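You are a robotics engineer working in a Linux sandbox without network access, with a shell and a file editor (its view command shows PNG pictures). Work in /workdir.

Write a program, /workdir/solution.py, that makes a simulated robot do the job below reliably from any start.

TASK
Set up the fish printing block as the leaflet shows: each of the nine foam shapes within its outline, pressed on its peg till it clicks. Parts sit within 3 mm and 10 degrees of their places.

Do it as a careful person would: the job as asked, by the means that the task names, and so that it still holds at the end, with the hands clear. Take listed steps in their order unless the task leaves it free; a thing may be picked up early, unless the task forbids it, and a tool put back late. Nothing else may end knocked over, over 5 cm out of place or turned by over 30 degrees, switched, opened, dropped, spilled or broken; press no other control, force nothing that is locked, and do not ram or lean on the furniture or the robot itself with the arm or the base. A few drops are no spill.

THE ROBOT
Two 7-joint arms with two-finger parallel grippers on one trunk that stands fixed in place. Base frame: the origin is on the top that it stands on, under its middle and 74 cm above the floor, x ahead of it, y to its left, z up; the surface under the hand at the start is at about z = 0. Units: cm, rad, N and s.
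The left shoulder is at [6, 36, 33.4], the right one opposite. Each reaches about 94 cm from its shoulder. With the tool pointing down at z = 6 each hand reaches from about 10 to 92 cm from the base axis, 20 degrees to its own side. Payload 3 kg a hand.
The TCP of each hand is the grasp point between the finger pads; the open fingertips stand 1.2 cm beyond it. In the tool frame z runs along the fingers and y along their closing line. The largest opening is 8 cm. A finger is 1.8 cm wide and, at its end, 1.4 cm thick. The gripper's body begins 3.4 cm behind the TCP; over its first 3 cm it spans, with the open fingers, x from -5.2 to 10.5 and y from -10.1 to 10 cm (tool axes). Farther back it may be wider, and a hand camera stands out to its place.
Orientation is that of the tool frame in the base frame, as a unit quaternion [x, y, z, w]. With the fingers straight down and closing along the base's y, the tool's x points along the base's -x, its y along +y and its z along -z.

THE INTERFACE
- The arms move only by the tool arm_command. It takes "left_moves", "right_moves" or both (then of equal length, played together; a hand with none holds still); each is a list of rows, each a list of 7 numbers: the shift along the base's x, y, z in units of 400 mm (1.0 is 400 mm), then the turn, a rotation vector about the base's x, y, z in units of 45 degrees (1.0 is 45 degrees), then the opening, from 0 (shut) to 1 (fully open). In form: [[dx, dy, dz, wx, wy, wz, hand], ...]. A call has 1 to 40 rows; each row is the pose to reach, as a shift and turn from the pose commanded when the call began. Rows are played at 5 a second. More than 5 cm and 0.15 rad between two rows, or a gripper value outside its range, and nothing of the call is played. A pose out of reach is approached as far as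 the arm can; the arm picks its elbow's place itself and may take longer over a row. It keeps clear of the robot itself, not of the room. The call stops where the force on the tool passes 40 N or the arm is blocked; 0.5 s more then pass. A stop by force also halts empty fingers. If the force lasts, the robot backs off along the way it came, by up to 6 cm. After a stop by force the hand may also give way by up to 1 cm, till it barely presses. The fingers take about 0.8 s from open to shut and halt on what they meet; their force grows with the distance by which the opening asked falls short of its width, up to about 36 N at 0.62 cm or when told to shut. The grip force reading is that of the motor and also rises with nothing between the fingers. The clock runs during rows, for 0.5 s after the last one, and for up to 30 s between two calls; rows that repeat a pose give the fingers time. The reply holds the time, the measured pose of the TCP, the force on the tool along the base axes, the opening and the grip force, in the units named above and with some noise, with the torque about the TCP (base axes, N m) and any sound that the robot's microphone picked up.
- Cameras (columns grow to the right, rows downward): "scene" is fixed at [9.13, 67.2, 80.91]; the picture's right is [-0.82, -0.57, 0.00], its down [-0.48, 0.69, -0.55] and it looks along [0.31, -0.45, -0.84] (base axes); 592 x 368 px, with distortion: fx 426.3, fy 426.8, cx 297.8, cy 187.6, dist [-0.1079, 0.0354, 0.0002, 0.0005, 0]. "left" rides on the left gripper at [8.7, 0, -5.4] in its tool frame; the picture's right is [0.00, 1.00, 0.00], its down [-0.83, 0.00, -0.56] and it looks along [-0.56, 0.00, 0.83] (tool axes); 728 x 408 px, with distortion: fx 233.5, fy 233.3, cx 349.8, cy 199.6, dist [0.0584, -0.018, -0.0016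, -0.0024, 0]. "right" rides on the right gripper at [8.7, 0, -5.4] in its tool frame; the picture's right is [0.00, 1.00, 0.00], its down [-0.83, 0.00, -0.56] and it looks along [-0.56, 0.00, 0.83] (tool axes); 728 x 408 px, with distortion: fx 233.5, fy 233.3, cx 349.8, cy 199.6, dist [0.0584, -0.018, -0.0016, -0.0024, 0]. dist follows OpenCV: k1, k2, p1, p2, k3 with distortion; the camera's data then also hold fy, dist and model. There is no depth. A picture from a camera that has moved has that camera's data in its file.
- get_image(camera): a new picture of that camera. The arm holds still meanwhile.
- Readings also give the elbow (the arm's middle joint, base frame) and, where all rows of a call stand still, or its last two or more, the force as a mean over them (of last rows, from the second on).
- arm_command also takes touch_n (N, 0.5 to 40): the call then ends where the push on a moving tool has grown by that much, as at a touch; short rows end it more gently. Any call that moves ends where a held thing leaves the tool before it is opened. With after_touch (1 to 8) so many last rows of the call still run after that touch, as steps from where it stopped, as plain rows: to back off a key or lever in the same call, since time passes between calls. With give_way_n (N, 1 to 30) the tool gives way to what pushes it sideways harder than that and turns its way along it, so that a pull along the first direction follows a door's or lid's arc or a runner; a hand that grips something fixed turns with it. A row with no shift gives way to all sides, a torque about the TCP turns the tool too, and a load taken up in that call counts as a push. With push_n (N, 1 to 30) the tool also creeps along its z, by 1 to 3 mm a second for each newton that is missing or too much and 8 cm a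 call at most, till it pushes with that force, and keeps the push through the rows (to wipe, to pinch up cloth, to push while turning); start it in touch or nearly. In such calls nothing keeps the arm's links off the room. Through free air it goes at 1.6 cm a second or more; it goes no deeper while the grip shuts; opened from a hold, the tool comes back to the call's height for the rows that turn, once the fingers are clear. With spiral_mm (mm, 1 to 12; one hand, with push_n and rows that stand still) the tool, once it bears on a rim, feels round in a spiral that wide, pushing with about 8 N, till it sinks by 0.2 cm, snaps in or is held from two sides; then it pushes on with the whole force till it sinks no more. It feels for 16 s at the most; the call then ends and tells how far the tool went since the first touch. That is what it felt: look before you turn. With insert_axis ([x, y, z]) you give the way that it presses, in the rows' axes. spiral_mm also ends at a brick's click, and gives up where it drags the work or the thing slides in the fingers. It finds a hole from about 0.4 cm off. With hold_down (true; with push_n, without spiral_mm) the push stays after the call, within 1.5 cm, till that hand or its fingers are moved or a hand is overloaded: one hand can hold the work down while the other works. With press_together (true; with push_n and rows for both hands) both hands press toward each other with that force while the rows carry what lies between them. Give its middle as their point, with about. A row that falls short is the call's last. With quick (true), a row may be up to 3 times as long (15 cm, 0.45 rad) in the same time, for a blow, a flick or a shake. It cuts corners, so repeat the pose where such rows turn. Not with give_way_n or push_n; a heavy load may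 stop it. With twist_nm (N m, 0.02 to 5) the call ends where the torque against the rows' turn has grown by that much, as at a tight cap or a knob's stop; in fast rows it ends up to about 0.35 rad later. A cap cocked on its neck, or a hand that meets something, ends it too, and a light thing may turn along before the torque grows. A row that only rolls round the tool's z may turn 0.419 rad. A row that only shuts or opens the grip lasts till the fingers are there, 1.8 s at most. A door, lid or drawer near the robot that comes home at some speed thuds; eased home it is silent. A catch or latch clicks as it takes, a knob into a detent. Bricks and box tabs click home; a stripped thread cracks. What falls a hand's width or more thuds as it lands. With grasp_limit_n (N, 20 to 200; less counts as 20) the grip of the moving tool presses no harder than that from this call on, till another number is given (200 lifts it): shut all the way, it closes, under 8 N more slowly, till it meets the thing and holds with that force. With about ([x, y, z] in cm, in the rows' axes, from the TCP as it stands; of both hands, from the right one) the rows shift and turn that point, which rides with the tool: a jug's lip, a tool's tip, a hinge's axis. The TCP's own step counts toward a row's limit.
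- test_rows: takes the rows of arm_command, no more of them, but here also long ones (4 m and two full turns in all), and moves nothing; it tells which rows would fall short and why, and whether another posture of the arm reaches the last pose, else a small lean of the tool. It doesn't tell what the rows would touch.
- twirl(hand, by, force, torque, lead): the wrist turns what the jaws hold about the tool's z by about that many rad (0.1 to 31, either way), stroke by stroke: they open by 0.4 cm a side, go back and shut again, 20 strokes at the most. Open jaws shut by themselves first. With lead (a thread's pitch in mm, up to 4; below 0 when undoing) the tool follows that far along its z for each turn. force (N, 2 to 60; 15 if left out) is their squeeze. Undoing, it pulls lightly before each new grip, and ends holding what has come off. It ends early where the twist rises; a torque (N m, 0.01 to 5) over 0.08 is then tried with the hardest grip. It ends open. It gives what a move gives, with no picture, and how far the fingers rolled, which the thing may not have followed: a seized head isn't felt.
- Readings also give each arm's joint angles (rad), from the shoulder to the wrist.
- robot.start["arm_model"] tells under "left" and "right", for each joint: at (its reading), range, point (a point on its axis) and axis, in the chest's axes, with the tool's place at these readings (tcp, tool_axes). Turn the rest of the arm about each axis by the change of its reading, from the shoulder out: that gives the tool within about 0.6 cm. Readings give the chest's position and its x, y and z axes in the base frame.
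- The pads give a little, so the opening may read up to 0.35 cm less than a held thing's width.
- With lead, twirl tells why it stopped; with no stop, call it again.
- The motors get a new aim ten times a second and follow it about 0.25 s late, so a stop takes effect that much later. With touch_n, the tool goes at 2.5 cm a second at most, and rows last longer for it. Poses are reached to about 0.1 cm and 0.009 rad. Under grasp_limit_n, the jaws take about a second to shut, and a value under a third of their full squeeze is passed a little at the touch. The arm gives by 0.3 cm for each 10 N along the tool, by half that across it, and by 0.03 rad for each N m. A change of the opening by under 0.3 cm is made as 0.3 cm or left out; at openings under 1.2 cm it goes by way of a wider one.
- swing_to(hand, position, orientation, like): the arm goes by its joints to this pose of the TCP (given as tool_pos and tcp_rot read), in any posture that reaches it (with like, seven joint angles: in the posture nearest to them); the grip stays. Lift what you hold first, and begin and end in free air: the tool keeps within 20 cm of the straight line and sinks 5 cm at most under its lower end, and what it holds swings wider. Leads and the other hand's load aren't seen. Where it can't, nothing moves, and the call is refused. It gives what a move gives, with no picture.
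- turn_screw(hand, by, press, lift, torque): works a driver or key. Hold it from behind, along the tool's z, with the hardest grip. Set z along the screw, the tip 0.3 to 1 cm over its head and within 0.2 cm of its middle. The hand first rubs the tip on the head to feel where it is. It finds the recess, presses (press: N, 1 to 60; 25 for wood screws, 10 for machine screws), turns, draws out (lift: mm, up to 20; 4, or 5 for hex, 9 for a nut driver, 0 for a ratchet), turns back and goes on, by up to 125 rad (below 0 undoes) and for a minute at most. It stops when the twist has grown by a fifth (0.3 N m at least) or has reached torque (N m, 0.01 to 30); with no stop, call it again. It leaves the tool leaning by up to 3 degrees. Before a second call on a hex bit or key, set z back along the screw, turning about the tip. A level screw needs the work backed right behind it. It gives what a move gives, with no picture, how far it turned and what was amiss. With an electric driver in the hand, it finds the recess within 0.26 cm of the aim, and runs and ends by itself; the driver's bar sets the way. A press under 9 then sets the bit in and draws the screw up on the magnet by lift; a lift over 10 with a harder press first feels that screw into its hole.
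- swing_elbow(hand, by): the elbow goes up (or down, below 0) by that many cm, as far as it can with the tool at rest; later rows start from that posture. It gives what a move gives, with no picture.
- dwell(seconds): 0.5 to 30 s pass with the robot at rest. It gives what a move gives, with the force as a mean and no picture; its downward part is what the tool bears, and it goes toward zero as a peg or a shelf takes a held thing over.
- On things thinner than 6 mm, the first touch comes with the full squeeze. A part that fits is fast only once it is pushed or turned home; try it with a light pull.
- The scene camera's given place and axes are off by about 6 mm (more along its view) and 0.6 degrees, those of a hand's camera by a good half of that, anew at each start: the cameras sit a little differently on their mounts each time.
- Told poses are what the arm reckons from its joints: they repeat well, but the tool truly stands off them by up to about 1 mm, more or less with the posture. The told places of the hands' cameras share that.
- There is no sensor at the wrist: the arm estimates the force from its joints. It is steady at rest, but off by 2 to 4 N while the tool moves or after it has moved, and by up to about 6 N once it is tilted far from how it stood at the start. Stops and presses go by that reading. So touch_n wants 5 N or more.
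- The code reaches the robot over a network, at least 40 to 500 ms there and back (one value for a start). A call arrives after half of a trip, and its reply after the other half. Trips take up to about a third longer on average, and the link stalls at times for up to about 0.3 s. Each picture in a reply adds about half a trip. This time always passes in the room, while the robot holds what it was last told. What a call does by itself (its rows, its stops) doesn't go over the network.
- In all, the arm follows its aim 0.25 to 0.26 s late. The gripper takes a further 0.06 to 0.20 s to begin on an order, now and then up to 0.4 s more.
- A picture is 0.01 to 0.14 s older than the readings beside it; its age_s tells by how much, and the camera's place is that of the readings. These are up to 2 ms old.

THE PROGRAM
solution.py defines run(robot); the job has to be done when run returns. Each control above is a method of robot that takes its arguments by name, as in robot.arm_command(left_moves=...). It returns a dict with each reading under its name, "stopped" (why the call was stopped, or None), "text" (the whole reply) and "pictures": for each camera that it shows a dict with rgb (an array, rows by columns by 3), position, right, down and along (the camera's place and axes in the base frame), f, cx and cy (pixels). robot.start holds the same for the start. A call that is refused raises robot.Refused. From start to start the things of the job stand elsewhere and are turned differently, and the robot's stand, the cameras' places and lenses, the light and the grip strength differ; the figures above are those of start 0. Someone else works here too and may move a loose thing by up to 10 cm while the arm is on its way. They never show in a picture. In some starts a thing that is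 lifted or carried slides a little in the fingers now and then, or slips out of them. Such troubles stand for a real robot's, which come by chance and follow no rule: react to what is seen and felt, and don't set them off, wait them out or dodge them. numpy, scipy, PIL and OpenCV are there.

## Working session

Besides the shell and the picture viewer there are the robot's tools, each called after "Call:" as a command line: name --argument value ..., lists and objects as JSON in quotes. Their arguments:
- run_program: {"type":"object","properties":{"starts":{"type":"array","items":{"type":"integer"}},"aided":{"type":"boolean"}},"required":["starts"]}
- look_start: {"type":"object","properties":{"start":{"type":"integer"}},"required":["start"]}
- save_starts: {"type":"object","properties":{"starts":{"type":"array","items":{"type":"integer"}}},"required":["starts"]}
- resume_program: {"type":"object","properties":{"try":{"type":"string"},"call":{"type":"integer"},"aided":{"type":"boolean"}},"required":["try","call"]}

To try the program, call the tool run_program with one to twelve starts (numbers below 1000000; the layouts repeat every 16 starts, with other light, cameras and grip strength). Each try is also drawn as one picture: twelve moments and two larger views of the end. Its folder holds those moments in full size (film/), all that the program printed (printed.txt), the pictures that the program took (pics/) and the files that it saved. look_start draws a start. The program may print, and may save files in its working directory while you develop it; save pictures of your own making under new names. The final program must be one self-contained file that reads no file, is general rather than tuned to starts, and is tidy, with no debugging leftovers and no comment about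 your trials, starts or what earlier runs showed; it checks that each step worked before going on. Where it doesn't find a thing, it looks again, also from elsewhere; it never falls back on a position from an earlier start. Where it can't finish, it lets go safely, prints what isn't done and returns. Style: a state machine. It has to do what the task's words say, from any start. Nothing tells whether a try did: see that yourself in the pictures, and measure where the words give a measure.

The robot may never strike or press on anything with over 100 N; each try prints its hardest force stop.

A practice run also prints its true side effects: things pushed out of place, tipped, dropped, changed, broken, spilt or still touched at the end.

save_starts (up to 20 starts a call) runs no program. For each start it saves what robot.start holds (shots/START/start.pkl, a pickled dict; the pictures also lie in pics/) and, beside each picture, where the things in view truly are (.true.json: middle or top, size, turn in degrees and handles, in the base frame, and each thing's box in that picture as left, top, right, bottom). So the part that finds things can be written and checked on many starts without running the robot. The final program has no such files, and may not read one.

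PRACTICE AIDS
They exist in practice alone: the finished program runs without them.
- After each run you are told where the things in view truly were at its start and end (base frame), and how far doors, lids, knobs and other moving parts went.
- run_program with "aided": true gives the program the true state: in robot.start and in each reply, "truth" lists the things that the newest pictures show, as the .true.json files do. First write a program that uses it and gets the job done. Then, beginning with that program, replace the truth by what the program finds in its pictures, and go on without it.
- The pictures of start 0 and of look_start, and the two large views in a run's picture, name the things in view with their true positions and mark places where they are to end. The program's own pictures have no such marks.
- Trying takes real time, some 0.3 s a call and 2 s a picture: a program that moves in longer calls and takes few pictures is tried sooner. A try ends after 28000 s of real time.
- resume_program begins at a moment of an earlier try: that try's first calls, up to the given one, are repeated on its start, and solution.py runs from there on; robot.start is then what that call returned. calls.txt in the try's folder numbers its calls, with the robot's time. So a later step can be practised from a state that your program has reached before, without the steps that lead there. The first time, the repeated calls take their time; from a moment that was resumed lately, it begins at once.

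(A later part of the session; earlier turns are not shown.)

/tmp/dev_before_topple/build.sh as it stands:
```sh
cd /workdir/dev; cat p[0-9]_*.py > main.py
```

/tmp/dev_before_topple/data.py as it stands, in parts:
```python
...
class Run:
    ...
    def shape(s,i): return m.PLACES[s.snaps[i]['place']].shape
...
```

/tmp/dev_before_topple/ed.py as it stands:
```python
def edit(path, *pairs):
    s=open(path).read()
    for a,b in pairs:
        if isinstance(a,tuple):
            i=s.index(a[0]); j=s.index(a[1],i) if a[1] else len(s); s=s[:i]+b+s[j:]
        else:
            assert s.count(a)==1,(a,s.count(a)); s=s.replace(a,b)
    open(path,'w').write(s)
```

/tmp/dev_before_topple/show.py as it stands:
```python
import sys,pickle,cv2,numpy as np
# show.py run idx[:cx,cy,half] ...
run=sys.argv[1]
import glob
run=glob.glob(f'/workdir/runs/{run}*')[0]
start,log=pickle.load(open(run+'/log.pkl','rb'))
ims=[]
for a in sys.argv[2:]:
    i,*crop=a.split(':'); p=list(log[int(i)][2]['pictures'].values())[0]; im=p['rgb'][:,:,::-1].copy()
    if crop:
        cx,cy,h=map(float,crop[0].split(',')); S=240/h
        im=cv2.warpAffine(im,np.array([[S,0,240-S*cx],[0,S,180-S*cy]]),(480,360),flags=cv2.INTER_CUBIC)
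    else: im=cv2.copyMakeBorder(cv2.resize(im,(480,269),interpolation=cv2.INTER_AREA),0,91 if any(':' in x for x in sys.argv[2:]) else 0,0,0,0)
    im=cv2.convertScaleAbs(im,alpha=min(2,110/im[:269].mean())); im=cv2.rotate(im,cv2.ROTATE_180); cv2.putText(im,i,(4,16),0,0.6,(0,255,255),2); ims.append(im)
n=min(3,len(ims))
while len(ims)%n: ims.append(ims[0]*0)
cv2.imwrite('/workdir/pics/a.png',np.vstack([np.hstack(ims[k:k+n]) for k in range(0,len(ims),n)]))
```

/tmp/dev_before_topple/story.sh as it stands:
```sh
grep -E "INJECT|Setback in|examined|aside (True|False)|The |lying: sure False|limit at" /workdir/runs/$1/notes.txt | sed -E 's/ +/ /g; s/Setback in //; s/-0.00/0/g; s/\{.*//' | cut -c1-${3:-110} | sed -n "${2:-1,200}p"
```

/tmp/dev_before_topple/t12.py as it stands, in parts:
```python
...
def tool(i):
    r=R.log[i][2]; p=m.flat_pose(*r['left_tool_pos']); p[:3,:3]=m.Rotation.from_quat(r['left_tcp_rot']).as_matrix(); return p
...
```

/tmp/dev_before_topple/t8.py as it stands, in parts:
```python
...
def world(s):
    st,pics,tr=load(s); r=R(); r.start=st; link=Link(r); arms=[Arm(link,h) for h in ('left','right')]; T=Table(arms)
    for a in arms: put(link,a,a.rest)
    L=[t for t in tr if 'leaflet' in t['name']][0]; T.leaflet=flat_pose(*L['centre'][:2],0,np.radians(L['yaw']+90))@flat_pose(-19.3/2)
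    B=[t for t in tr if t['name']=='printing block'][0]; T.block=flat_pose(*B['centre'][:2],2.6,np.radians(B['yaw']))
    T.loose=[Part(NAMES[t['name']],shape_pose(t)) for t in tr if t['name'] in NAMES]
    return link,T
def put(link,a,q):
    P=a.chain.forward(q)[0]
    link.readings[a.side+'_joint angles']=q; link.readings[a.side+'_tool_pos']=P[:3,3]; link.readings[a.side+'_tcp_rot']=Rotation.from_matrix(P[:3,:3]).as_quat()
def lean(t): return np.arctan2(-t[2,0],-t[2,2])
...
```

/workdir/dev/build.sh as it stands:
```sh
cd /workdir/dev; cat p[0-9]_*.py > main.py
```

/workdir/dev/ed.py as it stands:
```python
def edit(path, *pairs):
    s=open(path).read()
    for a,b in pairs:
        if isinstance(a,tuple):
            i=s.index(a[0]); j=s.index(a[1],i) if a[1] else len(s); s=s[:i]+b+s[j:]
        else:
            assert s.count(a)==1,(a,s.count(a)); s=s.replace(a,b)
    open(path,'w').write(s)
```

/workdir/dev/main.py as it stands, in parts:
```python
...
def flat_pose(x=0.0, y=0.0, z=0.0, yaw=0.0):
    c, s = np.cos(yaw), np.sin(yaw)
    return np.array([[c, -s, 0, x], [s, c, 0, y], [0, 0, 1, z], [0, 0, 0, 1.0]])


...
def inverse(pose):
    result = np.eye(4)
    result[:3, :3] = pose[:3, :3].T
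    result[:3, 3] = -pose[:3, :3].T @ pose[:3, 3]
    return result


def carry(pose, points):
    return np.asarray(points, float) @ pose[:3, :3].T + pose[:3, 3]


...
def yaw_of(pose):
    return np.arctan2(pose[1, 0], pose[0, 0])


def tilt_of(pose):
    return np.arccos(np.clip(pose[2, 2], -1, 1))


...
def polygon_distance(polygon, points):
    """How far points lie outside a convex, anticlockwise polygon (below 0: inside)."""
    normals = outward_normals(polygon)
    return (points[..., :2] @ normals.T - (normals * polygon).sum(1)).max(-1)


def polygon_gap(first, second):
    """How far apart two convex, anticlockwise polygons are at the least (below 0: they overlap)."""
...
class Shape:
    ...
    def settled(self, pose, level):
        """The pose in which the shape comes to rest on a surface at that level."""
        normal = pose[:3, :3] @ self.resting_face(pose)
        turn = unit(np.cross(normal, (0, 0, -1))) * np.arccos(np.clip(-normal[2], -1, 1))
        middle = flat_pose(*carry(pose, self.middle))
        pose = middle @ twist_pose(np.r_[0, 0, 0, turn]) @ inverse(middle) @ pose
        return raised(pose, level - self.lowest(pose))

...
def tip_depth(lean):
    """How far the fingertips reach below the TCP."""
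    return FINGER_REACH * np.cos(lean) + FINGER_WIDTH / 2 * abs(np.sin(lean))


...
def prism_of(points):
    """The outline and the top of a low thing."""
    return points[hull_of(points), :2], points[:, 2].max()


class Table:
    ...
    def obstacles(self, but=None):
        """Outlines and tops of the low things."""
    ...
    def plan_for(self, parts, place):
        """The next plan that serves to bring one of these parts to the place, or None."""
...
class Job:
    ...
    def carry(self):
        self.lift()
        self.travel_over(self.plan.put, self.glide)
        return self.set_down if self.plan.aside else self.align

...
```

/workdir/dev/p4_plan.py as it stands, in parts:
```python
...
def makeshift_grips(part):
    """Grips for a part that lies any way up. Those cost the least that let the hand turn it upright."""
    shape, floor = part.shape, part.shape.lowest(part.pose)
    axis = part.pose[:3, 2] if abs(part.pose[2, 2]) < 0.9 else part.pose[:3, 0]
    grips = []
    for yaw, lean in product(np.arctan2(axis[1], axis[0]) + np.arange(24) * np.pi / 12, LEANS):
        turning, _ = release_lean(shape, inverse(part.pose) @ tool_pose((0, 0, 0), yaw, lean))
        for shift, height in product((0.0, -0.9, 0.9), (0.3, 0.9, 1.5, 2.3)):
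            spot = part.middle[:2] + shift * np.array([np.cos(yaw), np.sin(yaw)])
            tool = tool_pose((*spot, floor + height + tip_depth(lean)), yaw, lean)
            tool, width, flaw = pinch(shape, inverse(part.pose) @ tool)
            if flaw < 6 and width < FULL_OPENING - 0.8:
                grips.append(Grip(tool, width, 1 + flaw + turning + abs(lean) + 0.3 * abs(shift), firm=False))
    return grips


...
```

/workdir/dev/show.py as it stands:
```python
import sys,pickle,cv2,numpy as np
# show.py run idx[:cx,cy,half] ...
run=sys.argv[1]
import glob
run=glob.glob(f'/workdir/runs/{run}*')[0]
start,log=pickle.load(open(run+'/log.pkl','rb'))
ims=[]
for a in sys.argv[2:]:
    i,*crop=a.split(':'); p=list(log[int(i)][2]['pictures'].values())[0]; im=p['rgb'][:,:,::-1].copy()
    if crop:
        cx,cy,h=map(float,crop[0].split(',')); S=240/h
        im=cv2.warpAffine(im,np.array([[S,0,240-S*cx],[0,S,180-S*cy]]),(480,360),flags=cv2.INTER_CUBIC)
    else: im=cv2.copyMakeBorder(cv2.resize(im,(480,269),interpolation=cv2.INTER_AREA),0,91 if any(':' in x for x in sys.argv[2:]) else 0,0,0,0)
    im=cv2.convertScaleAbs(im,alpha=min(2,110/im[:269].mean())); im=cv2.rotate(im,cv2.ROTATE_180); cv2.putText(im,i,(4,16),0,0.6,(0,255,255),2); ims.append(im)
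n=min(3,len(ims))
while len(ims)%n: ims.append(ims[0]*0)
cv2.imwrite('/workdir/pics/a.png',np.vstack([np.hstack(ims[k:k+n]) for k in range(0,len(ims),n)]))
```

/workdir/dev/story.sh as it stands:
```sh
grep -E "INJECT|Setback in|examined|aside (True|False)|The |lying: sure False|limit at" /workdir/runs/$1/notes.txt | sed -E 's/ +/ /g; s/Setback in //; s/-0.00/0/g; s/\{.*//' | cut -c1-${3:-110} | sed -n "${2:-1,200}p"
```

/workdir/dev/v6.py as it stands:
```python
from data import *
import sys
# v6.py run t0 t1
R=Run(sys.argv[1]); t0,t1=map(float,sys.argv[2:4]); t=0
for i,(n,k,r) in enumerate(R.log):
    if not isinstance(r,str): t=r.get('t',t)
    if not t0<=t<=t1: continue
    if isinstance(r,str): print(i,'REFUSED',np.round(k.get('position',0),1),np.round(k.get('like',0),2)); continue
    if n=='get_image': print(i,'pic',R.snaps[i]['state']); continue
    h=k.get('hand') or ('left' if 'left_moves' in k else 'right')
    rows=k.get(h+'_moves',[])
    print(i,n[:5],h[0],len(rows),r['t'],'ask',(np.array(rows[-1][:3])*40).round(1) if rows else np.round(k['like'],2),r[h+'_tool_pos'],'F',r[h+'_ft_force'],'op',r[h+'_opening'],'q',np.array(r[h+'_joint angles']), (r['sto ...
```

Call:
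run_program --starts '[47,49,53,55,56,57]' --aided true

```text
start 47: the program ran to its end; ended at 819 s after 550 calls; force stops 0; side effects: none; picture: runs/027_start47/film.png
truly, at the start (base frame, cm): printing block middle [22.1, -8.7, 1.7], turned 62.0 degrees; fish head middle [42.2, -5.9, 0.9], turned 145.0 degrees; yellow stripe middle [27.7, 16.3, 0.9], turned 31.0 degrees; red stripe middle [34.1, -42.4, 0.9], turned 106.0 degrees; green stripe middle [50.6, 30.5, 0.9], turned 18.0 degrees; fish tail middle [40.8, 10.1, 0.9], turned 178.0 degrees; large fin middle [26.8, -34.7, 0.9], turned -157.0 degrees; small fin middle [40.5, 26.9, 0.9], turned 31.0 degrees; bubble middle [43.1, -18.3, 0.9], turned 113.0 degrees; bubble middle [51.4, -15.3, 0.9], turned 114.0 degrees; printing block leaflet middle [66.2, -10.4, 13.3], turned -87.0 degrees
truly, at the end (base frame, cm): printing block middle [21.9, -11.7, 1.7], turned 62.0 degrees; fish head middle [18.8, -17.6, 3.5], turned 62.0 degrees; yellow stripe middle [20.5, -14.4, 3.5], turned 62.0 degrees; red stripe middle [21.9, -11.7, 3.5], turned 62.0 degrees; green stripe middle [23.6, -8.5, 3.5], turned 62.0 degrees; fish tail middle [25.7, -4.4, 3.5], turned 63.0 degrees; large fin middle [17.9, -9.2, 3.5], turned -118.0 degrees; small fin middle [26.2, -13.5, 3.5], turned 62.0 degrees; bubble middle [14.1, -20.0, 3.5], turned 49.0 degrees; bubble middle [13.2, -15.9, 3.5], turned 56.0 degrees
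INJECT shove [-3.5 -3.5]
 69.4 s The block is pulled by [3. 0.] at [ 18.8 -12. ]
INJECT side head [30. 8. 17.]
INJECT belief yellow stripe 7.0
 235.5 s The block is no longer where it was.
INJECT block red stripe [ 19. -15. 8.]
INJECT peg bubble [ 14. -19. 7.]
 641.0 s examine: the bubble is no longer where it was
 707.9 s align: the part has slid too far in the fingers
 818.9 s All nine shapes are pressed home.

start 49: the program ran to its end; ended at 804 s after 453 calls; force stops 0; side effects: none; picture: runs/027_start49/film.png
truly, at the start (base frame, cm): printing block middle [23.3, 0.0, 1.7], turned 94.0 degrees; fish head middle [40.9, -19.7, 0.9], turned 115.0 degrees; yellow stripe middle [46.1, 11.0, 0.9], turned 59.0 degrees; red stripe middle [37.4, -29.1, 0.9], turned -86.0 degrees; green stripe middle [37.9, 25.8, 0.9], turned -79.0 degrees; fish tail middle [18.1, 28.6, 0.9], turned 177.0 degrees; large fin middle [26.6, -36.9, 0.9], turned -93.0 degrees; small fin middle [16.5, 19.9, 0.9], turned -18.0 degrees; bubble middle [38.5, -1.8, 0.9], turned -135.0 degrees; bubble middle [36.4, -13.7, 0.9], turned -11.0 degrees; printing block leaflet middle [63.6, 0.1, 13.3], turned -84.0 degrees
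truly, at the end (base frame, cm): printing block middle [21.7, -1.8, 1.7], turned 94.0 degrees; fish head middle [22.2, -8.4, 3.5], turned 94.0 degrees; yellow stripe middle [21.9, -4.8, 3.5], turned 94.0 degrees; red stripe middle [21.7, -1.8, 3.5], turned -86.0 degrees; green stripe middle [21.4, 1.8, 3.5], turned 94.0 degrees; fish tail middle [21.1, 6.4, 3.5], turned 94.0 degrees; large fin middle [17.0, -1.7, 3.5], turned -86.0 degrees; small fin middle [26.3, -1.1, 3.5], turned -86.0 degrees; bubble middle [19.4, -13.0, 3.5], turned -159.0 degrees; bubble middle [16.5, -10.0, 3.5], turned -120.0 degrees
INJECT shove [-4.5 -1.9]
 83.2 s The block is pulled by [3. 0.] at [23.5 -1.1]
INJECT side head [36. 9. 16.]
 245.7 s carry: stopped in row 5 (right hand): the held thing left the tool; the comm
 260.4 s The tail is no longer where it was.
INJECT high red stripe [ 41. -16. 17.]
 691.4 s press: the part stands on top of its peg
 803.5 s All nine shapes are pressed home.

start 53: the program ran to its end; ended at 1212 s after 600 calls; force stops 1, the hardest at 40 N; side effects: none; picture: runs/027_start53/film.png
truly, at the start (base frame, cm): printing block middle [25.4, 9.5, 1.7], turned 35.0 degrees; fish head middle [49.1, -19.2, 0.9], turned -47.0 degrees; yellow stripe middle [46.4, 30.5, 0.9], turned -140.0 degrees; red stripe middle [37.6, -19.5, 0.9], turned 164.0 degrees; green stripe middle [29.6, 29.8, 0.9], turned -132.0 degrees; fish tail middle [46.7, 14.1, 0.9], turned -90.0 degrees; large fin middle [41.5, -33.2, 0.9], turned 41.0 degrees; small fin middle [38.6, 29.2, 0.9], turned -7.0 degrees; bubble middle [22.0, -17.3, 0.9], turned 146.0 degrees; bubble middle [51.0, -27.5, 0.9], turned 46.0 degrees; printing block leaflet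 middle [66.7, -5.3, 13.3], turned -95.0 degrees
truly, at the end (base frame, cm): printing block middle [21.4, 10.1, 1.7], turned 35.0 degrees; red stripe middle [21.4, 10.1, 3.5], turned -145.0 degrees; green stripe middle [24.4, 12.2, 3.5], turned 35.0 degrees; fish tail middle [28.1, 14.9, 3.5], turned 35.0 degrees; small fin middle [24.4, 6.6, 3.5], turned 35.0 degrees; bubble middle [11.7, 10.3, 3.5], turned 48.0 degrees
INJECT shove [-6.9 0.7]
 95.0 s The block is pulled by [3. 0.] at [18.6 10.2]
 REFUSED swing_to it found no way there; nothing moved
 REFUSED swing_to it found no way there; nothing moved
 REFUSED swing_to it found no way there; nothing moved
 159.2 s carry: no free way
.. 15 lines
1032.2 s carry: stopped in row 3 (right hand): the held thing left the tool; the comm
1104.7 s carry: stopped (right hand): the held thing left the tool; the commanded pos
1211.5 s All nine shapes are pressed home.

start 55: the program ran to its end; ended at 725 s after 479 calls; force stops 1, the hardest at 40 N; side effects: none; picture: runs/027_start55/film.png
truly, at the start (base frame, cm): printing block middle [25.3, 2.1, 1.7], turned -174.0 degrees; fish head middle [48.5, -21.5, 0.9], turned -119.0 degrees; yellow stripe middle [26.4, 27.8, 0.9], turned 42.0 degrees; red stripe middle [11.1, -14.3, 0.9], turned 13.0 degrees; green stripe middle [40.6, 22.8, 0.9], turned -7.0 degrees; fish tail middle [21.1, 18.7, 0.9], turned 137.0 degrees; large fin middle [26.4, -17.6, 0.9], turned 174.0 degrees; small fin middle [36.2, 36.2, 0.9], turned 72.0 degrees; bubble middle [44.5, -8.9, 0.9], turned 172.0 degrees; bubble middle [60.3, -19.3, 0.9], turned 43.0 degrees; printing block leaflet middle [63.0, 8.2, 13.3], turned -79.0 degrees
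truly, at the end (base frame, cm): printing block middle [26.5, -0.5, 1.7], turned -171.0 degrees; fish head middle [33.1, 0.5, 3.5], turned -171.0 degrees; yellow stripe middle [29.5, 0.0, 3.5], turned -172.0 degrees; red stripe middle [26.5, -0.5, 3.5], turned 9.0 degrees; green stripe middle [22.9, -1.0, 3.5], turned -171.0 degrees; fish tail middle [18.4, -1.7, 3.5], turned -172.0 degrees; large fin middle [26.8, -5.2, 3.5], turned -171.0 degrees; small fin middle [25.4, 4.0, 3.5], turned -172.0 degrees; bubble middle [37.8, -1.9, 3.5], turned -178.0 degrees; bubble middle [35.1, -5.0, 3.5], turned -14.0 degrees
INJECT shove [-5. -3.5]
 73.4 s The block is pulled by [5.6 3.2] at [20.1 -1.3]
 88.2 s pull_block: the block has not come along
 99.6 s The block is pulled by [4.5 0. ] at [33.4 -2. ]
INJECT side green stripe [50. 13. 16.]
INJECT block small fin [23. 3. 9.]
INJECT peg bubble [34. -5. 7.]
 725.4 s All nine shapes are pressed home.

start 56: the program ran to its end; ended at 665 s after 409 calls; force stops 0; side effects: none; picture: runs/027_start56/film.png
truly, at the start (base frame, cm): printing block middle [34.5, -7.0, 1.7], turned -97.0 degrees; fish head middle [51.6, -29.5, 0.9], turned 2.0 degrees; yellow stripe middle [47.0, 30.0, 0.9], turned -7.0 degrees; red stripe middle [40.9, -40.1, 0.9], turned -24.0 degrees; green stripe middle [36.1, 23.8, 0.9], turned 32.0 degrees; fish tail middle [49.2, -1.4, 0.9], turned 106.0 degrees; large fin middle [49.1, -51.3, 0.9], turned -102.0 degrees; bubble middle [47.4, -36.7, 0.9], turned -138.0 degrees; bubble middle [31.0, -30.0, 0.9], turned 38.0 degrees; printing block leaflet middle [66.8, -7.4, 13.3], turned -89.0 degrees
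truly, at the end (base frame, cm): printing block middle [34.5, -7.0, 1.7], turned -97.0 degrees; fish head middle [35.2, -0.4, 3.5], turned -97.0 degrees; yellow stripe middle [34.8, -4.0, 3.5], turned -97.0 degrees; red stripe middle [34.5, -7.0, 3.5], turned -97.0 degrees; green stripe middle [37.4, -10.8, 3.5], turned -91.0 degrees; fish tail middle [33.5, -15.2, 3.5], turned -96.0 degrees; large fin middle [49.1, -51.3, 0.9], turned -102.0 degrees; small fin middle [16.2, -5.5, 0.9], turned 92.0 degrees; bubble middle [47.4, -36.7, 0.9], turned -138.0 degrees; bubble middle [31.0, -30.0, 0.9], turned 38.0 degrees
INJECT high tail [ 23. -20. 20.]
INJECT block green stripe [37. -9. 8.]
 321.4 s choose: no way to take the green stripe
 349.0 s choose: no way to take the green stripe
 376.5 s choose: no way to take the green stripe
 403.8 s choose: no way to take the green stripe
.. 16 lines
 625.4 s choose: no way to take the green stripe
 652.8 s choose: no way to take the green stripe
 665.4 s Not done: green stripe, small fin, large fin, bubble, bubble

start 57: the program ran to its end; ended at 679 s after 413 calls; force stops 2, the hardest at 40 N; side effects: none; picture: runs/027_start57/film.png
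truly, at the start (base frame, cm): printing block middle [26.4, -13.1, 1.7], turned -13.0 degrees; fish head middle [48.8, -6.5, 0.9], turned -48.0 degrees; yellow stripe middle [40.0, 15.8, 0.9], turned -145.0 degrees; red stripe middle [25.5, -28.9, 0.9], turned 51.0 degrees; green stripe middle [32.8, 6.4, 0.9], turned -153.0 degrees; fish tail middle [17.6, 18.9, 0.9], turned -71.0 degrees; large fin middle [46.0, -35.6, 0.9], turned 145.0 degrees; small fin middle [49.9, 12.6, 0.9], turned 103.0 degrees; bubble middle [28.8, -37.6, 0.9], turned -80.0 degrees; bubble middle [28.0, -45.7, 0.9], turned 172.0 degrees; printing block leaflet middle [66.4, -15.2, 13.3], turned -93.0 degrees
truly, at the end (base frame, cm): printing block middle [25.5, -5.8, 1.7], turned -13.0 degrees; fish head middle [19.0, -4.3, 3.5], turned -13.0 degrees; yellow stripe middle [22.5, -5.1, 3.5], turned -13.0 degrees; red stripe middle [25.5, -5.8, 3.5], turned -13.0 degrees; green stripe middle [29.1, -6.7, 3.5], turned -13.0 degrees; fish tail middle [33.5, -7.7, 3.5], turned -13.0 degrees; large fin middle [27.0, -1.3, 3.5], turned 167.0 degrees; small fin middle [24.8, -10.4, 3.5], turned -14.0 degrees; bubble middle [15.5, -0.3, 3.5], turned -95.0 degrees; bubble middle [19.2, 1.6, 3.5], turned -141.0 degrees
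INJECT shove [-3.6 7.6]
 87.2 s The block is pulled by [3. 0.] at [30.9 -7.7]
 162.0 s grasp: the fingers shut to 0.0 cm, not 4.2
INJECT side yellow stripe [ 49. -12. 13.]
INJECT peg small fin [ 24. -11. 7.]
 678.8 s All nine shapes are pressed home.
```

```bash
cd /workdir/dev; sh story.sh 027_start56 1,30 140; grep -n "pic " ../runs/027_start56/notes.txt | sed -n '40,60p' | tr '\n' ' '; sh story.sh 027_start53 1,60 140; sh story.sh 027_start55 1,12 140
```

```text
 42.2 s head: right aside False at [ 52. -29.4 0.1] grip 0.5 leans 0 0
 88.6 s tail: left aside False at [49.3 -1.5 0.1] grip 0.0 leans 0 0
INJECT high tail [ 23. -20. 20.]
 121.0 s carry: injected drop
 130.5 s tail: left aside True at [22.6 -7.4 0.1] grip 1.6 leans 0 0
 151.8 s tail: left aside False at [43.8 15.5 0.1] grip 0.0 leans 0 0
 183.1 s yellow stripe: left aside False at [47. 30. 0.1] grip 0.0 leans 0 0
 214.4 s red stripe: right aside True at [ 40.8 -40.1 0.1] grip 1.2 leans -0.30 -0.30
 235.3 s red stripe: left aside False at [ 41.1 -30. 0.1] grip 0.0 leans 0 0
 271.6 s green stripe: right aside False at [36.2 23.8 0.1] grip 0.0 leans 0 0
INJECT block green stripe [37. -9. 8.]
 299.5 s align: injected drop
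 321.4 s examined: views 4 share 0.84 at [ 37.44 -10.67 3.5 ] tilt 1 low 2.62
 321.4 s choose: no way to take the green stripe
 349.0 s examined: views 4 share 0.85 at [ 37.44 -10.66 3.5 ] tilt 1 low 2.63
 349.0 s choose: no way to take the green stripe
 376.5 s examined: views 4 share 0.81 at [ 37.44 -10.69 3.54] tilt 0 low 2.67
 376.5 s choose: no way to take the green stripe
 403.8 s examined: views 4 share 0.86 at [ 37.45 -10.68 3.52] tilt 0 low 2.65
 403.8 s choose: no way to take the green stripe
 431.3 s examined: views 4 share 0.82 at [ 37.42 -10.66 3.51] tilt 0 low 2.65
 431.3 s choose: no way to take the green stripe
 458.4 s examined: views 4 share 0.85 at [ 37.44 -10.66 3.49] tilt 0 low 2.64
 458.4 s choose: no way to take the green stripe
 486.1 s examined: views 4 share 0.81 at [ 37.42 -10.68 3.5 ] tilt 0 low 2.65
 486.1 s choose: no way to take the green stripe
 513.7 s examined: views 4 share 0.81 at [ 37.46 -10.67 3.51] tilt 1 low 2.64
 513.7 s choose: no way to take the green stripe
 541.9 s examined: views 4 share 0.85 at [ 37.43 -10.69 3.49] tilt 0 low 2.62
 541.9 s choose: no way to take the green stripe
165:   pic 215 167:   pic 218 168:   pic 220 173:   pic 222 174:   pic 224 175:   pic 226 176:   pic 228 181:   pic 231 183:   pic 234 184:   pic 236 189:   pic 238 190:   pic 240 191:   pic 242 192:   pic 244 197:   pic 247 199:   pic 250 200:   pic 252 205:   pic 254 206:   pic 256 207:   pic 258 208:   pic 260 INJECT shove [-6.9 0.7]
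 95.0 s The block is pulled by [3. 0.] at [18.6 10.2]
 128.0 s head: left aside True at [ 49.4 -19.3 0.2] grip 1.6 leans 0 0
 159.2 s carry: no free way
 178.1 s head: right aside False at [41. -6. 0.1] grip 0.5 leans 0.00 0
 185.6 s head: right aside False at [40.1 -5.8 0.2] grip 0.5 leans 0 0
 233.4 s tail: right aside False at [46.8 14.3 0.2] grip 0.0 leans 0 0
INJECT high tail [26. -3. 27.]
 272.0 s carry: injected drop
 286.3 s tail: left aside True at [24.9 -4.7 0.2] grip 0.0 leans 0 0
 300.1 s lying: sure False share 0.86 socket 1.00
 322.4 s examined: views 4 share 0.81 at [24.55 -4.81 0.79] tilt 179 low -0.08
 322.4 s tail: left aside True at [24.8 -4.6 1.8] grip 9.7 leans 0.35 -0.90
 370.3 s examined: views 4 share 0.91 at [28.76 -3.14 0.82] tilt 178 low -0.09
 370.3 s tail: left aside True at [28.5 -3.2 1.8] grip 9.7 leans 0.35 -0.90
 418.2 s examined: views 4 share 0.78 at [28.95 -3.47 0.83] tilt 179 low -0.05
 418.2 s tail: left aside True at [29.2 -3.6 1.8] grip 9.0 leans 0.35 -0.90
 465.3 s examined: views 4 share 0.90 at [28.99 -5.46 1.81] tilt 90 low -0.05
 465.3 s tail: left aside False at [29. -6.3 2.2] grip 0.0 leans 0 9.00
 483.1 s tail: right aside False at [29. -7.9 0.1] grip 0.0 leans 0 0
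 529.6 s yellow stripe: right aside False at [46.1 30.6 0.1] grip 0.0 leans 0 0
 534.7 s yellow stripe: right aside False at [46.5 30.5 0.2] grip 0.0 leans 0 0
INJECT block yellow stripe [16. 8. 9.]
 564.9 s align: injected drop
 606.8 s examined: views 4 share 0.84 at [15.73 7.33 5.32] tilt 0 low 4.46
 606.8 s yellow stripe: right aside False at [15.7 7.3 4.5] grip 0.0 leans 0.00 0
 645.2 s red stripe: right aside False at [ 37.6 -19.3 0.2] grip 0.0 leans 0 0
 688.1 s green stripe: right aside False at [29.7 29.9 0.2] grip 0.0 leans 0 0
 733.5 s small fin: right aside False at [38.5 29.2 0.2] grip 0.0 leans 0 0
 772.9 s large fin: right aside False at [ 41.5 -33.2 0.2] grip 0.0 leans 0 0
INJECT belief bubble 2.8
 821.2 s The block is pulled by [3. 0.] at [9. 9.]
 827.7 s pull_block: the block is no longer where it was
 840.3 s bubble: left aside True at [ 22. -17.2 0.2] grip 0.0 leans 0 0
 898.5 s bubble: right aside False at [44.1 3. 0.1] grip 0.0 leans 0.00 0
 489 arm_c r t 978.4 [10.71, 6.31, 5.55] F [0.8, 0.6, 1.2] op 0.0 0.4 
 981.5 s bubble: right aside False at [ 51. -27.3 0.2] grip 0.0 leans 0 0
1001.5 s carry: no free way
1014.8 s bubble: right aside False at [ 40.9 -27. 0.2] grip 0.0 leans 0 0
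1032.2 s carry: stopped in row 3 (right hand): the held thing left the tool; the commanded pose is now the measured one
1048.1 s bubble: left aside True at [ 41.3 -26.8 0.2] grip 0.0 leans 0 0
1079.2 s bubble: right aside False at [ 40.9 -27.1 0.1] grip 0.0 leans 0.00 0
1104.7 s carry: stopped (right hand): the held thing left the tool; the commanded pose is now the measured one
1119.1 s bubble: left aside True at [ 41. -21.5 0.2] grip 0.0 leans 0 0
1153.0 s bubble: right aside False at [ 35. -15. 0.1] grip 0.0 leans 0 0
INJECT shove [-5. -3.5]
 73.4 s The block is pulled by [5.6 3.2] at [20.1 -1.3]
 53 arm_c r t 87.0 [22.22, -0.17, 3.94] F [-0.8, -2.5, 0.4] op 0.88 34.2 
 88.2 s pull_block: the block has not come along
 99.6 s The block is pulled by [4.5 0. ] at [33.4 -2. ]
 128.2 s head: left aside False at [ 48.4 -21.6 0.1] grip 0.0 leans 0 0
 158.3 s tail: right aside True at [21.1 18.7 -0. ] grip 0.0 leans 0 0
 184.4 s tail: left aside False at [ 41.1 -30. 0.1] grip 0.5 leans 0 0
 222.9 s yellow stripe: right aside False at [26.5 28.1 -0. ] grip 0.0 leans 0 0
 263.6 s red stripe: left aside False at [ 11.1 -14.3 -0. ] grip 0.0 leans 0 0
 299.4 s green stripe: right aside False at [40.5 22.9 0.1] grip 0.0 leans 0 0
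INJECT side green stripe [50. 13. 16.]
```

View /workdir/runs/027_start56/film/11_665s.png

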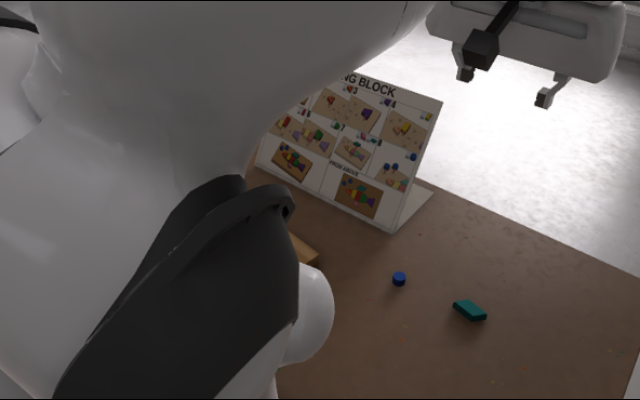

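```bash
cd /workdir/dev; python show.py 027_start56 222:364,204,110 224:364,204,110 226:364,204,110; cat w1.py
```

```text
from t8 import *
rng=np.random.default_rng(int(sys.argv[1])); hist={}
for trial in range(int(sys.argv[2])):
    s=16+trial%16; link,T=world(s); k=rng.integers(9); pl=PLACES[k]
    for q in PLACES[:k]:
        T.loose.remove(next(p for p in T.loose if p.shape is q.shape)); T.covered.append(q)
    part=next(p for p in T.loose if p.shape is pl.shape)
    for _ in range(1000):
        R=np.eye(4); R[:3,:3]=Rotation.random(random_state=rng.integers(1e6)).as_matrix()
        w=rng.uniform(); xy=part.pose[:2,3]*(1-w)+T.block[:2,3]*w+rng.normal(0,4,2)
        pose=pl.shape.settled(flat_pose(*xy,5)@R,0)
        poly=prism_of(carry(pose,pl.shape.corners))[0]
        if tilt_of(pose)>0.1 and min(polygon_gap(poly,o) for o,_ in T.obstacles(but=part))>0.1: break
    part.pose=pose; seq=[]; t0=time.time(); start=(pl.shape.name,xy.round(),round(np.degrees(tilt_of(pose))))
    for step in range(6):
        p=T.plan_for([part],pl)
        if p is None: seq.append('NONE'); break
        if p.put is None: p.part.pose=tipping(p.part)[1]; seq.append('topple')
        elif p.aside:
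            p.part.pose=p.part.shape.settled(p.put.tool@inverse(p.grip.tool),0)
            seq.append(('aside' if p.part is part else 'neighbour')+'(%.1f,%.1f,%.1f->%d)'%(p.grip.cost,lean(p.pick.tool),lean(p.put.tool),round(np.degrees(tilt_of(p.part.pose)))))
        else: seq.append('direct'); break
    print(s,start,' '.join(seq),'%.0fs'%(time.time()-t0),flush=True)
```

View /workdir/pics/a.png

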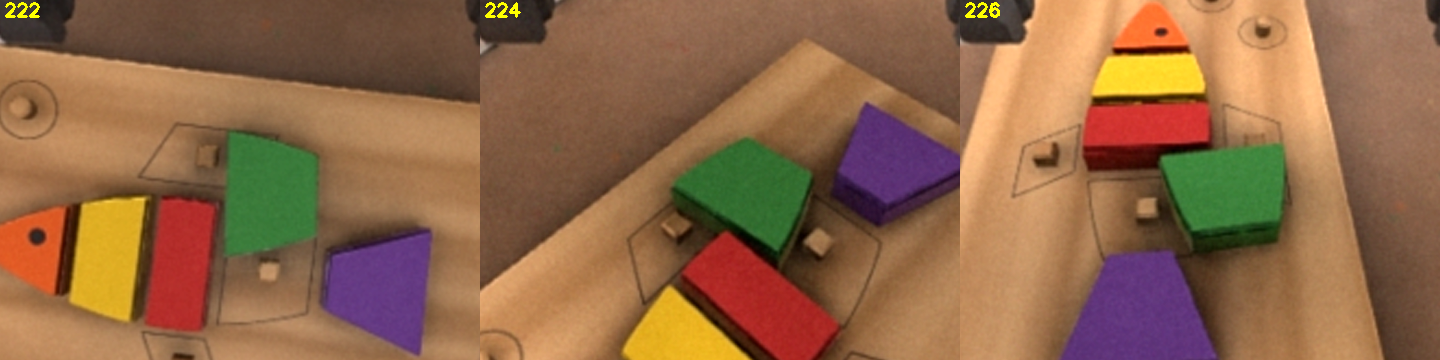

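```bash
cd /workdir/dev; cat > x1.py <<'E'
from t8 import *
rng=np.random.default_rng(int(sys.argv[1])); bad=0; N=int(sys.argv[2])
for trial in range(N):
    s=16+trial%16; link,T=world(s); k=rng.integers(1,9); pl=PLACES[k]
    for q in PLACES[:k]:
        T.loose.remove(next(p for p in T.loose if p.shape is q.shape)); T.covered.append(q)
    part=next(p for p in T.loose if p.shape is pl.shape)
    obs=T.obstacles(but=part)[-9:]; ok=False
    for _ in range(20000):
        R=flat_pose(yaw=rng.normal(0,.4)) 
        if rng.uniform()<0.3:
            R=np.eye(4); R[:3,:3]=Rotation.random(random_state=rng.integers(1e6)).as_matrix()
        xy=np.array(pl.peg)+rng.normal(0,2.2,2)
        pose=pl.shape.settled(T.block@flat_pose(*xy,5)@R,2.6)
        poly=prism_of(carry(pose,pl.shape.corners))[0]
        if polygon_distance(BOARD,xy)<-0.5 and 0.0<min(polygon_gap(poly,o) for o,_ in obs)<0.4: ok=True; break
    if not ok: continue
    part.pose=pose; t0=time.time(); p=T.plan_for([part],pl); bad+=p is None
    d='NONE' if p is None else 'topple' if p.put is None else ('aside' if p.part is part else 'neighbour')+'(%.1f,%.1f,%.1f->%d) tip %.1f'%(p.grip.cost,lean(p.pick.tool),lean(p.put.tool),round(np.degrees(tilt_of(p.part.shape.settled(p.put.tool@inverse(p.grip.tool),0)))),p.pick.tool[2,3]-tip_depth(lean(p.pick.tool))-2.6) if p.aside else 'direct'
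    if p is None or len(sys.argv)>3: print(s,pl.shape.name,(xy-pl.peg).round(1),'yaw %.0f'%np.degrees(yaw_of(inverse(T.block)@pose)),round(np.degrees(tilt_of(pose))),d,'%.0fs'%(time.time()-t0),flush=True)
print('bad',bad,'of',N)
E
(python x1.py 1 50 > /tmp/a.txt & python x1.py 2 50 > /tmp/b.txt; wait); cat /tmp/a.txt /tmp/b.txt
```

```text
26 green stripe [0.8 3.1] yaw 2 0 NONE 5s
25 green stripe [ 0.4 -3.5] yaw 14 0 NONE 5s
26 green stripe [-0.2  3.3] yaw 11 0 NONE 5s
16 green stripe [ 0.3 -3.1] yaw 12 0 NONE 5s
bad 4 of 50
22 bubble [ 1.  -2.8] yaw -1 0 NONE 8s
19 green stripe [-0.3 -3.4] yaw 1 0 NONE 5s
17 small fin [5.4 1.4] yaw 15 0 NONE 5s
18 green stripe [0.4 3. ] yaw -1 0 NONE 5s
26 green stripe [-0.5  3.8] yaw 4 0 NONE 5s
29 green stripe [-0.3  2.9] yaw -2 0 NONE 5s
17 green stripe [-0.5 -3.3] yaw -9 0 NONE 5s
bad 7 of 50
```

```bash
cd /workdir/dev; cat > e.py <<'E'
from ed import edit
edit('p4_plan.py',
('product((0.0, -0.9, 0.9), (0.3, 0.9, 1.5, 2.3))','product((0.0, -0.8, 0.8, -1.6, 1.6), (0.3, 1.0, 1.5, 2.3))'))
E
python e.py; sh build.sh; (python x1.py 1 50 1 > /tmp/a.txt & python x1.py 2 50 1 > /tmp/b.txt; wait); cat /tmp/a.txt /tmp/b.txt | grep "green\|NONE\|bad"
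```

```text
16 green stripe [ 0.4 -4.7] yaw 37 0 aside(0.5,-0.0,-0.0->0) tip 0.4 1s
18 green stripe [4.  4.4] yaw 13 0 aside(0.5,-0.0,-0.0->0) tip 0.4 0s
26 green stripe [0.8 3.1] yaw 2 0 aside(2.2,-0.0,-0.0->0) tip 1.0 1s
28 green stripe [4.2 4.5] yaw 1 0 aside(0.5,-0.0,-0.0->0) tip 0.4 0s
20 green stripe [ 2.1 -4.1] yaw -32 0 aside(0.5,-0.0,-0.0->0) tip 0.4 1s
25 green stripe [ 0.4 -3.5] yaw 14 0 aside(2.2,-0.0,-0.0->0) tip 1.0 1s
26 green stripe [-0.2  3.3] yaw 11 0 aside(2.2,-0.0,-0.0->0) tip 1.0 1s
31 green stripe [-0.3 -2.8] yaw 147 90 aside(4.2,-0.0,0.1->90) tip 2.3 0s
16 green stripe [ 0.3 -3.1] yaw 12 0 aside(2.2,-0.0,-0.0->0) tip 1.0 1s
bad 0 of 50
22 bubble [ 1.  -2.8] yaw -1 0 NONE 8s
29 green stripe [ 1.5 -4.2] yaw -93 0 aside(2.6,0.0,-0.0->0) tip 1.0 2s
19 green stripe [-0.3 -3.4] yaw 1 0 aside(2.2,-0.0,-0.0->0) tip 1.0 1s
18 green stripe [0.4 3. ] yaw -1 0 aside(2.4,-0.0,-0.0->0) tip 1.0 1s
25 green stripe [2.2 3.8] yaw 7 0 aside(0.5,-0.0,-0.0->0) tip 0.4 1s
26 green stripe [-0.5  3.8] yaw 4 0 aside(2.2,-0.0,-0.0->0) tip 1.0 1s
29 green stripe [-0.3  2.9] yaw -2 0 aside(2.2,-0.0,-0.0->0) tip 1.0 1s
16 green stripe [1.2 3.7] yaw -129 90 aside(4.3,-0.0,-0.0->90) tip 2.3 1s
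17 green stripe [-0.5 -3.3] yaw -9 0 aside(2.4,-0.0,-0.0->0) tip 1.0 1s
bad 1 of 50
```

```bash
cd /workdir/dev; sed -i 's/(0.3, 1.0, 1.5, 2.3)/(0.3, 1.05, 1.5, 2.3)/' p4_plan.py; sh build.sh; python v6.py 027_start53 140 160 | cut -c1-250;  python v6.py 027_start53 990 1002 | cut -c1-250; python v6.py 027_start55 78 89 | cut -c1-280; grep -n "691.4" -B28 -A30 ../runs/027_start49/notes.txt | grep -v "^[0-9]*-   pic" | cut -c1-150 | grep -v " s  [a-z_]*$"
```

```text
67 arm_c l 5 142.4 ask [-0.  -0.3 -6.9] [49.33, -19.65, 4.75] F [-1.5, 1.6, -0.6] op 6.41 q [ 0.9   0.86  0.01  1.52 -0.01  0.76  1.14]   []
68 arm_c l 4 144.6 ask [-0.   0.  -3.2] [49.35, -19.62, 1.61] F [-1.1, 1.8, 2.3] op 6.41 q [ 0.91  0.93  0.    1.5  -0.01  0.72  1.15]   []
69 arm_c l 2 146.4 ask [0. 0. 0.] [49.34, -19.61, 1.6] F [-1.1, 1.8, 2.3] op 3.48 q [ 0.91  0.93  0.    1.5  -0.01  0.72  1.15]   []
70 arm_c l 3 148.1 ask [0.  0.  5.6] [49.31, -19.65, 7.17] F [0.5, 1.9, -0.2] op 3.48 q [ 0.91  0.81  0.    1.54 -0.    0.79  1.15]   []
71 arm_c l 3 149.6 ask [0.  0.  4.3] [49.28, -19.61, 11.52] F [-1.1, 0.4, 1.7] op 3.48 q [ 0.91  0.74  0.01  1.55 -0.01  0.85  1.15]   []
72 swing l 0 151.9 ask [0.9  0.73 0.14 1.65 0.88 0.82 0.77] [35.93, -27.65, 11.34] F [-0.3, 1.1, -0.4] op 3.48 q [0.88 0.73 0.16 1.65 0.86 0.81 0.79]   []
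73 swing l 0 154.2 ask [0.89 0.73 0.27 1.75 1.77 0.78 0.4 ] [28.43, -33.38, 14.09] F [-0.4, -0.7, 0.0] op 3.48 q [0.87 0.73 0.3  1.75 1.76 0.76 0.4 ]   []
74 REFUSED [ 24.5 -34.9  14.2] [0.89 0.72 0.4  1.85 2.66 0.74 0.03]
75 swing l 0 156.4 ask [0.8  0.53 0.36 1.83 2.28 0.87 0.32] [31.9, -34.92, 29.04] F [0.1, -0.7, -1.0] op 3.48 q [0.76 0.54 0.39 1.83 2.26 0.86 0.32]   []
76 REFUSED [ 24.5 -34.9  14.2] [0.89 0.72 0.4  1.85 2.66 0.74 0.03]
77 swing l 0 159.2 ask [0.76 0.34 0.24 1.87 2.65 0.75 0.05] [44.56, -28.54, 37.98] F [0.1, -2.0, -0.9] op 3.45 q [0.74 0.34 0.26 1.87 2.64 0.75 0.05]   []
78 REFUSED [ 24.5 -34.9  14.2] [0.89 0.72 0.4  1.85 2.66 0.74 0.03]
494 swing r 0 991.9 ask [ 0.89  0.19 -0.66  2.53  0.26  0.47 -0.87] [51.04, -27.24, 11.79] F [2.1, -0.4, 1.5] op 8.0 q [ 0.83  0.19 -0.61  2.53  0.24  0.47 -0.85]   []
495 pic approach
496 arm_c r 5 994.5 ask [-0.1 -0.3 -6.9] [50.99, -27.57, 4.89] F [2.7, -0.4, -0.1] op 4.99 q [ 0.68  0.39 -0.41  2.49  0.5   0.32 -1.05]   []
497 arm_c r 4 996.7 ask [-0.   0.1 -3.1] [50.97, -27.49, 1.85] F [-0.7, -0.1, 0.5] op 4.99 q [ 0.6   0.48 -0.31  2.46  0.57  0.26 -1.11]   []
498 arm_c r 2 998.5 ask [0. 0. 0.] [50.96, -27.5, 1.85] F [-0.4, -0.1, 0.4] op 2.52 q [ 0.6   0.48 -0.31  2.46  0.57  0.26 -1.11]   []
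499 arm_c r 3 1000.0 ask [0.  0.  5.6] [50.92, -27.49, 7.42] F [-0.8, 0.9, -1.5] op 2.52 q [ 0.76  0.32 -0.5   2.52  0.43  0.38 -0.99]   []
500 arm_c r 3 1001.5 ask [0.  0.  4.1] [50.92, -27.48, 11.53] F [0.9, 1.0, -1.1] op 2.52 q [ 0.84  0.19 -0.61  2.54  0.25  0.46 -0.86]   []
48 swing r 0 79.8 ask [-0.08 -0.03  1.29  2.81  0.1   0.34 -2.14] [20.06, -1.25, 11.04] F [0.8, -0.7, 1.3] op 7.98 q [-0.04 -0.03  1.24  2.81  0.08  0.34 -2.12]   []
49 pic pull_block
50 arm_c r 5 81.6 ask [ 0.1 -0.1 -4.5] [20.09, -1.3, 6.59] F [1.3, 0.1, 0.7] op 1.99 q [ 0.26  0.25  0.77  2.75 -0.69  0.27 -1.56]   []
51 arm_c r 6 83.4 ask [ 0.  -0.  -2.5] [20.17, -1.39, 4.03] F [0.9, -0.3, 1.1] op 1.99 q [ 0.4   0.34  0.58  2.7  -0.9   0.24 -1.41]   []
52 arm_c r 2 84.6 ask [0. 0. 0.] [20.17, -1.37, 4.04] F [0.7, 0.7, 1.0] op 0.88 q [ 0.4   0.34  0.58  2.7  -0.9   0.24 -1.41]   []
53 arm_c r 22 87.0 ask [5.6 3.3 0. ] [22.22, -0.17, 3.94] F [-0.8, -2.5, 0.4] op 0.88 q [ 0.37  0.38  0.59  2.64 -0.87  0.28 -1.48] stopped in row 10 (right hand): the force on the tool passed its limit at 40 N (the readin  []
54 arm_c r 2 88.2 ask [0. 0. 0.] [22.22, -0.17, 3.94] F [0.3, -1.0, -0.3] op 1.99 q [ 0.37  0.38  0.59  2.64 -0.87  0.28 -1.48]   []
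286- 640.0 s  block moved [-0.02 -0.02  0.04]
287- 640.0 s  seat: 1.00
289-   361 arm_c l t 645.0 [19.48, -13.06, 5.69] F [0.7, 1.0, 1.3] op 0.0 24.7 {'stopped in row 7 (left hand)': 'the force on the tool changed by as m
290-   366 arm_c l t 650.2 [19.46, -13.08, 5.56] F [-2.3, 8.7, 23.1] op 0.0 24.6 {'heard': 'snap'}
291- 650.2 s  pressed: snap push 23.1 height 0.01
293- 653.4 s  bubble: left aside False at [ 32.6 -12.1   0.1] grip 0.0 leans -0.00 -0.00
296- 656.5 s  lying: sure True share 0.75 socket 0.00
299- 671.0 s  glide fell short
302- 675.7 s  held: share 0.60 [ 0.05 -0.04 -0.01] [-0.4 -0.4  0. ]
303- 675.7 s  block moved [ 0.08  0.06 -0.04]
305- 677.5 s  held: share 0.62 [-0.01  0.01 -0.01] [ 0.7  0.5 -0. ]
306- 677.5 s  block moved [-0.18 -0.13  0.09]
308- 682.5 s  lowered [-0.01  0.08  0.7 ] push 7.5
311- 686.9 s  block moved [ 0.02  0.05 -0.06]
312- 686.9 s  seat: 1.00
314:   390 arm_c l t 691.4 [16.63, -10.12, 6.45] F [-0.2, 2.0, 0.8] op 0.0 25.1 {'stopped in row 6 (left hand)': 'the force on the tool changed by as 
315: 691.4 s  Setback in press: the part stands on top of its peg
321- 704.5 s  block found [ 0.11  0.08 -0.05]
329- 726.3 s  examined: views 4 share 0.84 at [ 16.8  -10.22   3.95] tilt 24 low 2.64
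331- 726.3 s  bubble: left aside True at [ 16.5 -10.    3.2] grip 2.1 leans -0.30 0.10
334- 732.5 s  lying: sure True share 0.94 socket 0.00
337- 740.1 s  no glide
341- 751.3 s  bubble: left aside False at [ 41.1 -12.2   0.1] grip 0.0 leans 0.00 -0.00
344- 759.0 s  lying: sure True share 0.85 socket 0.00
```

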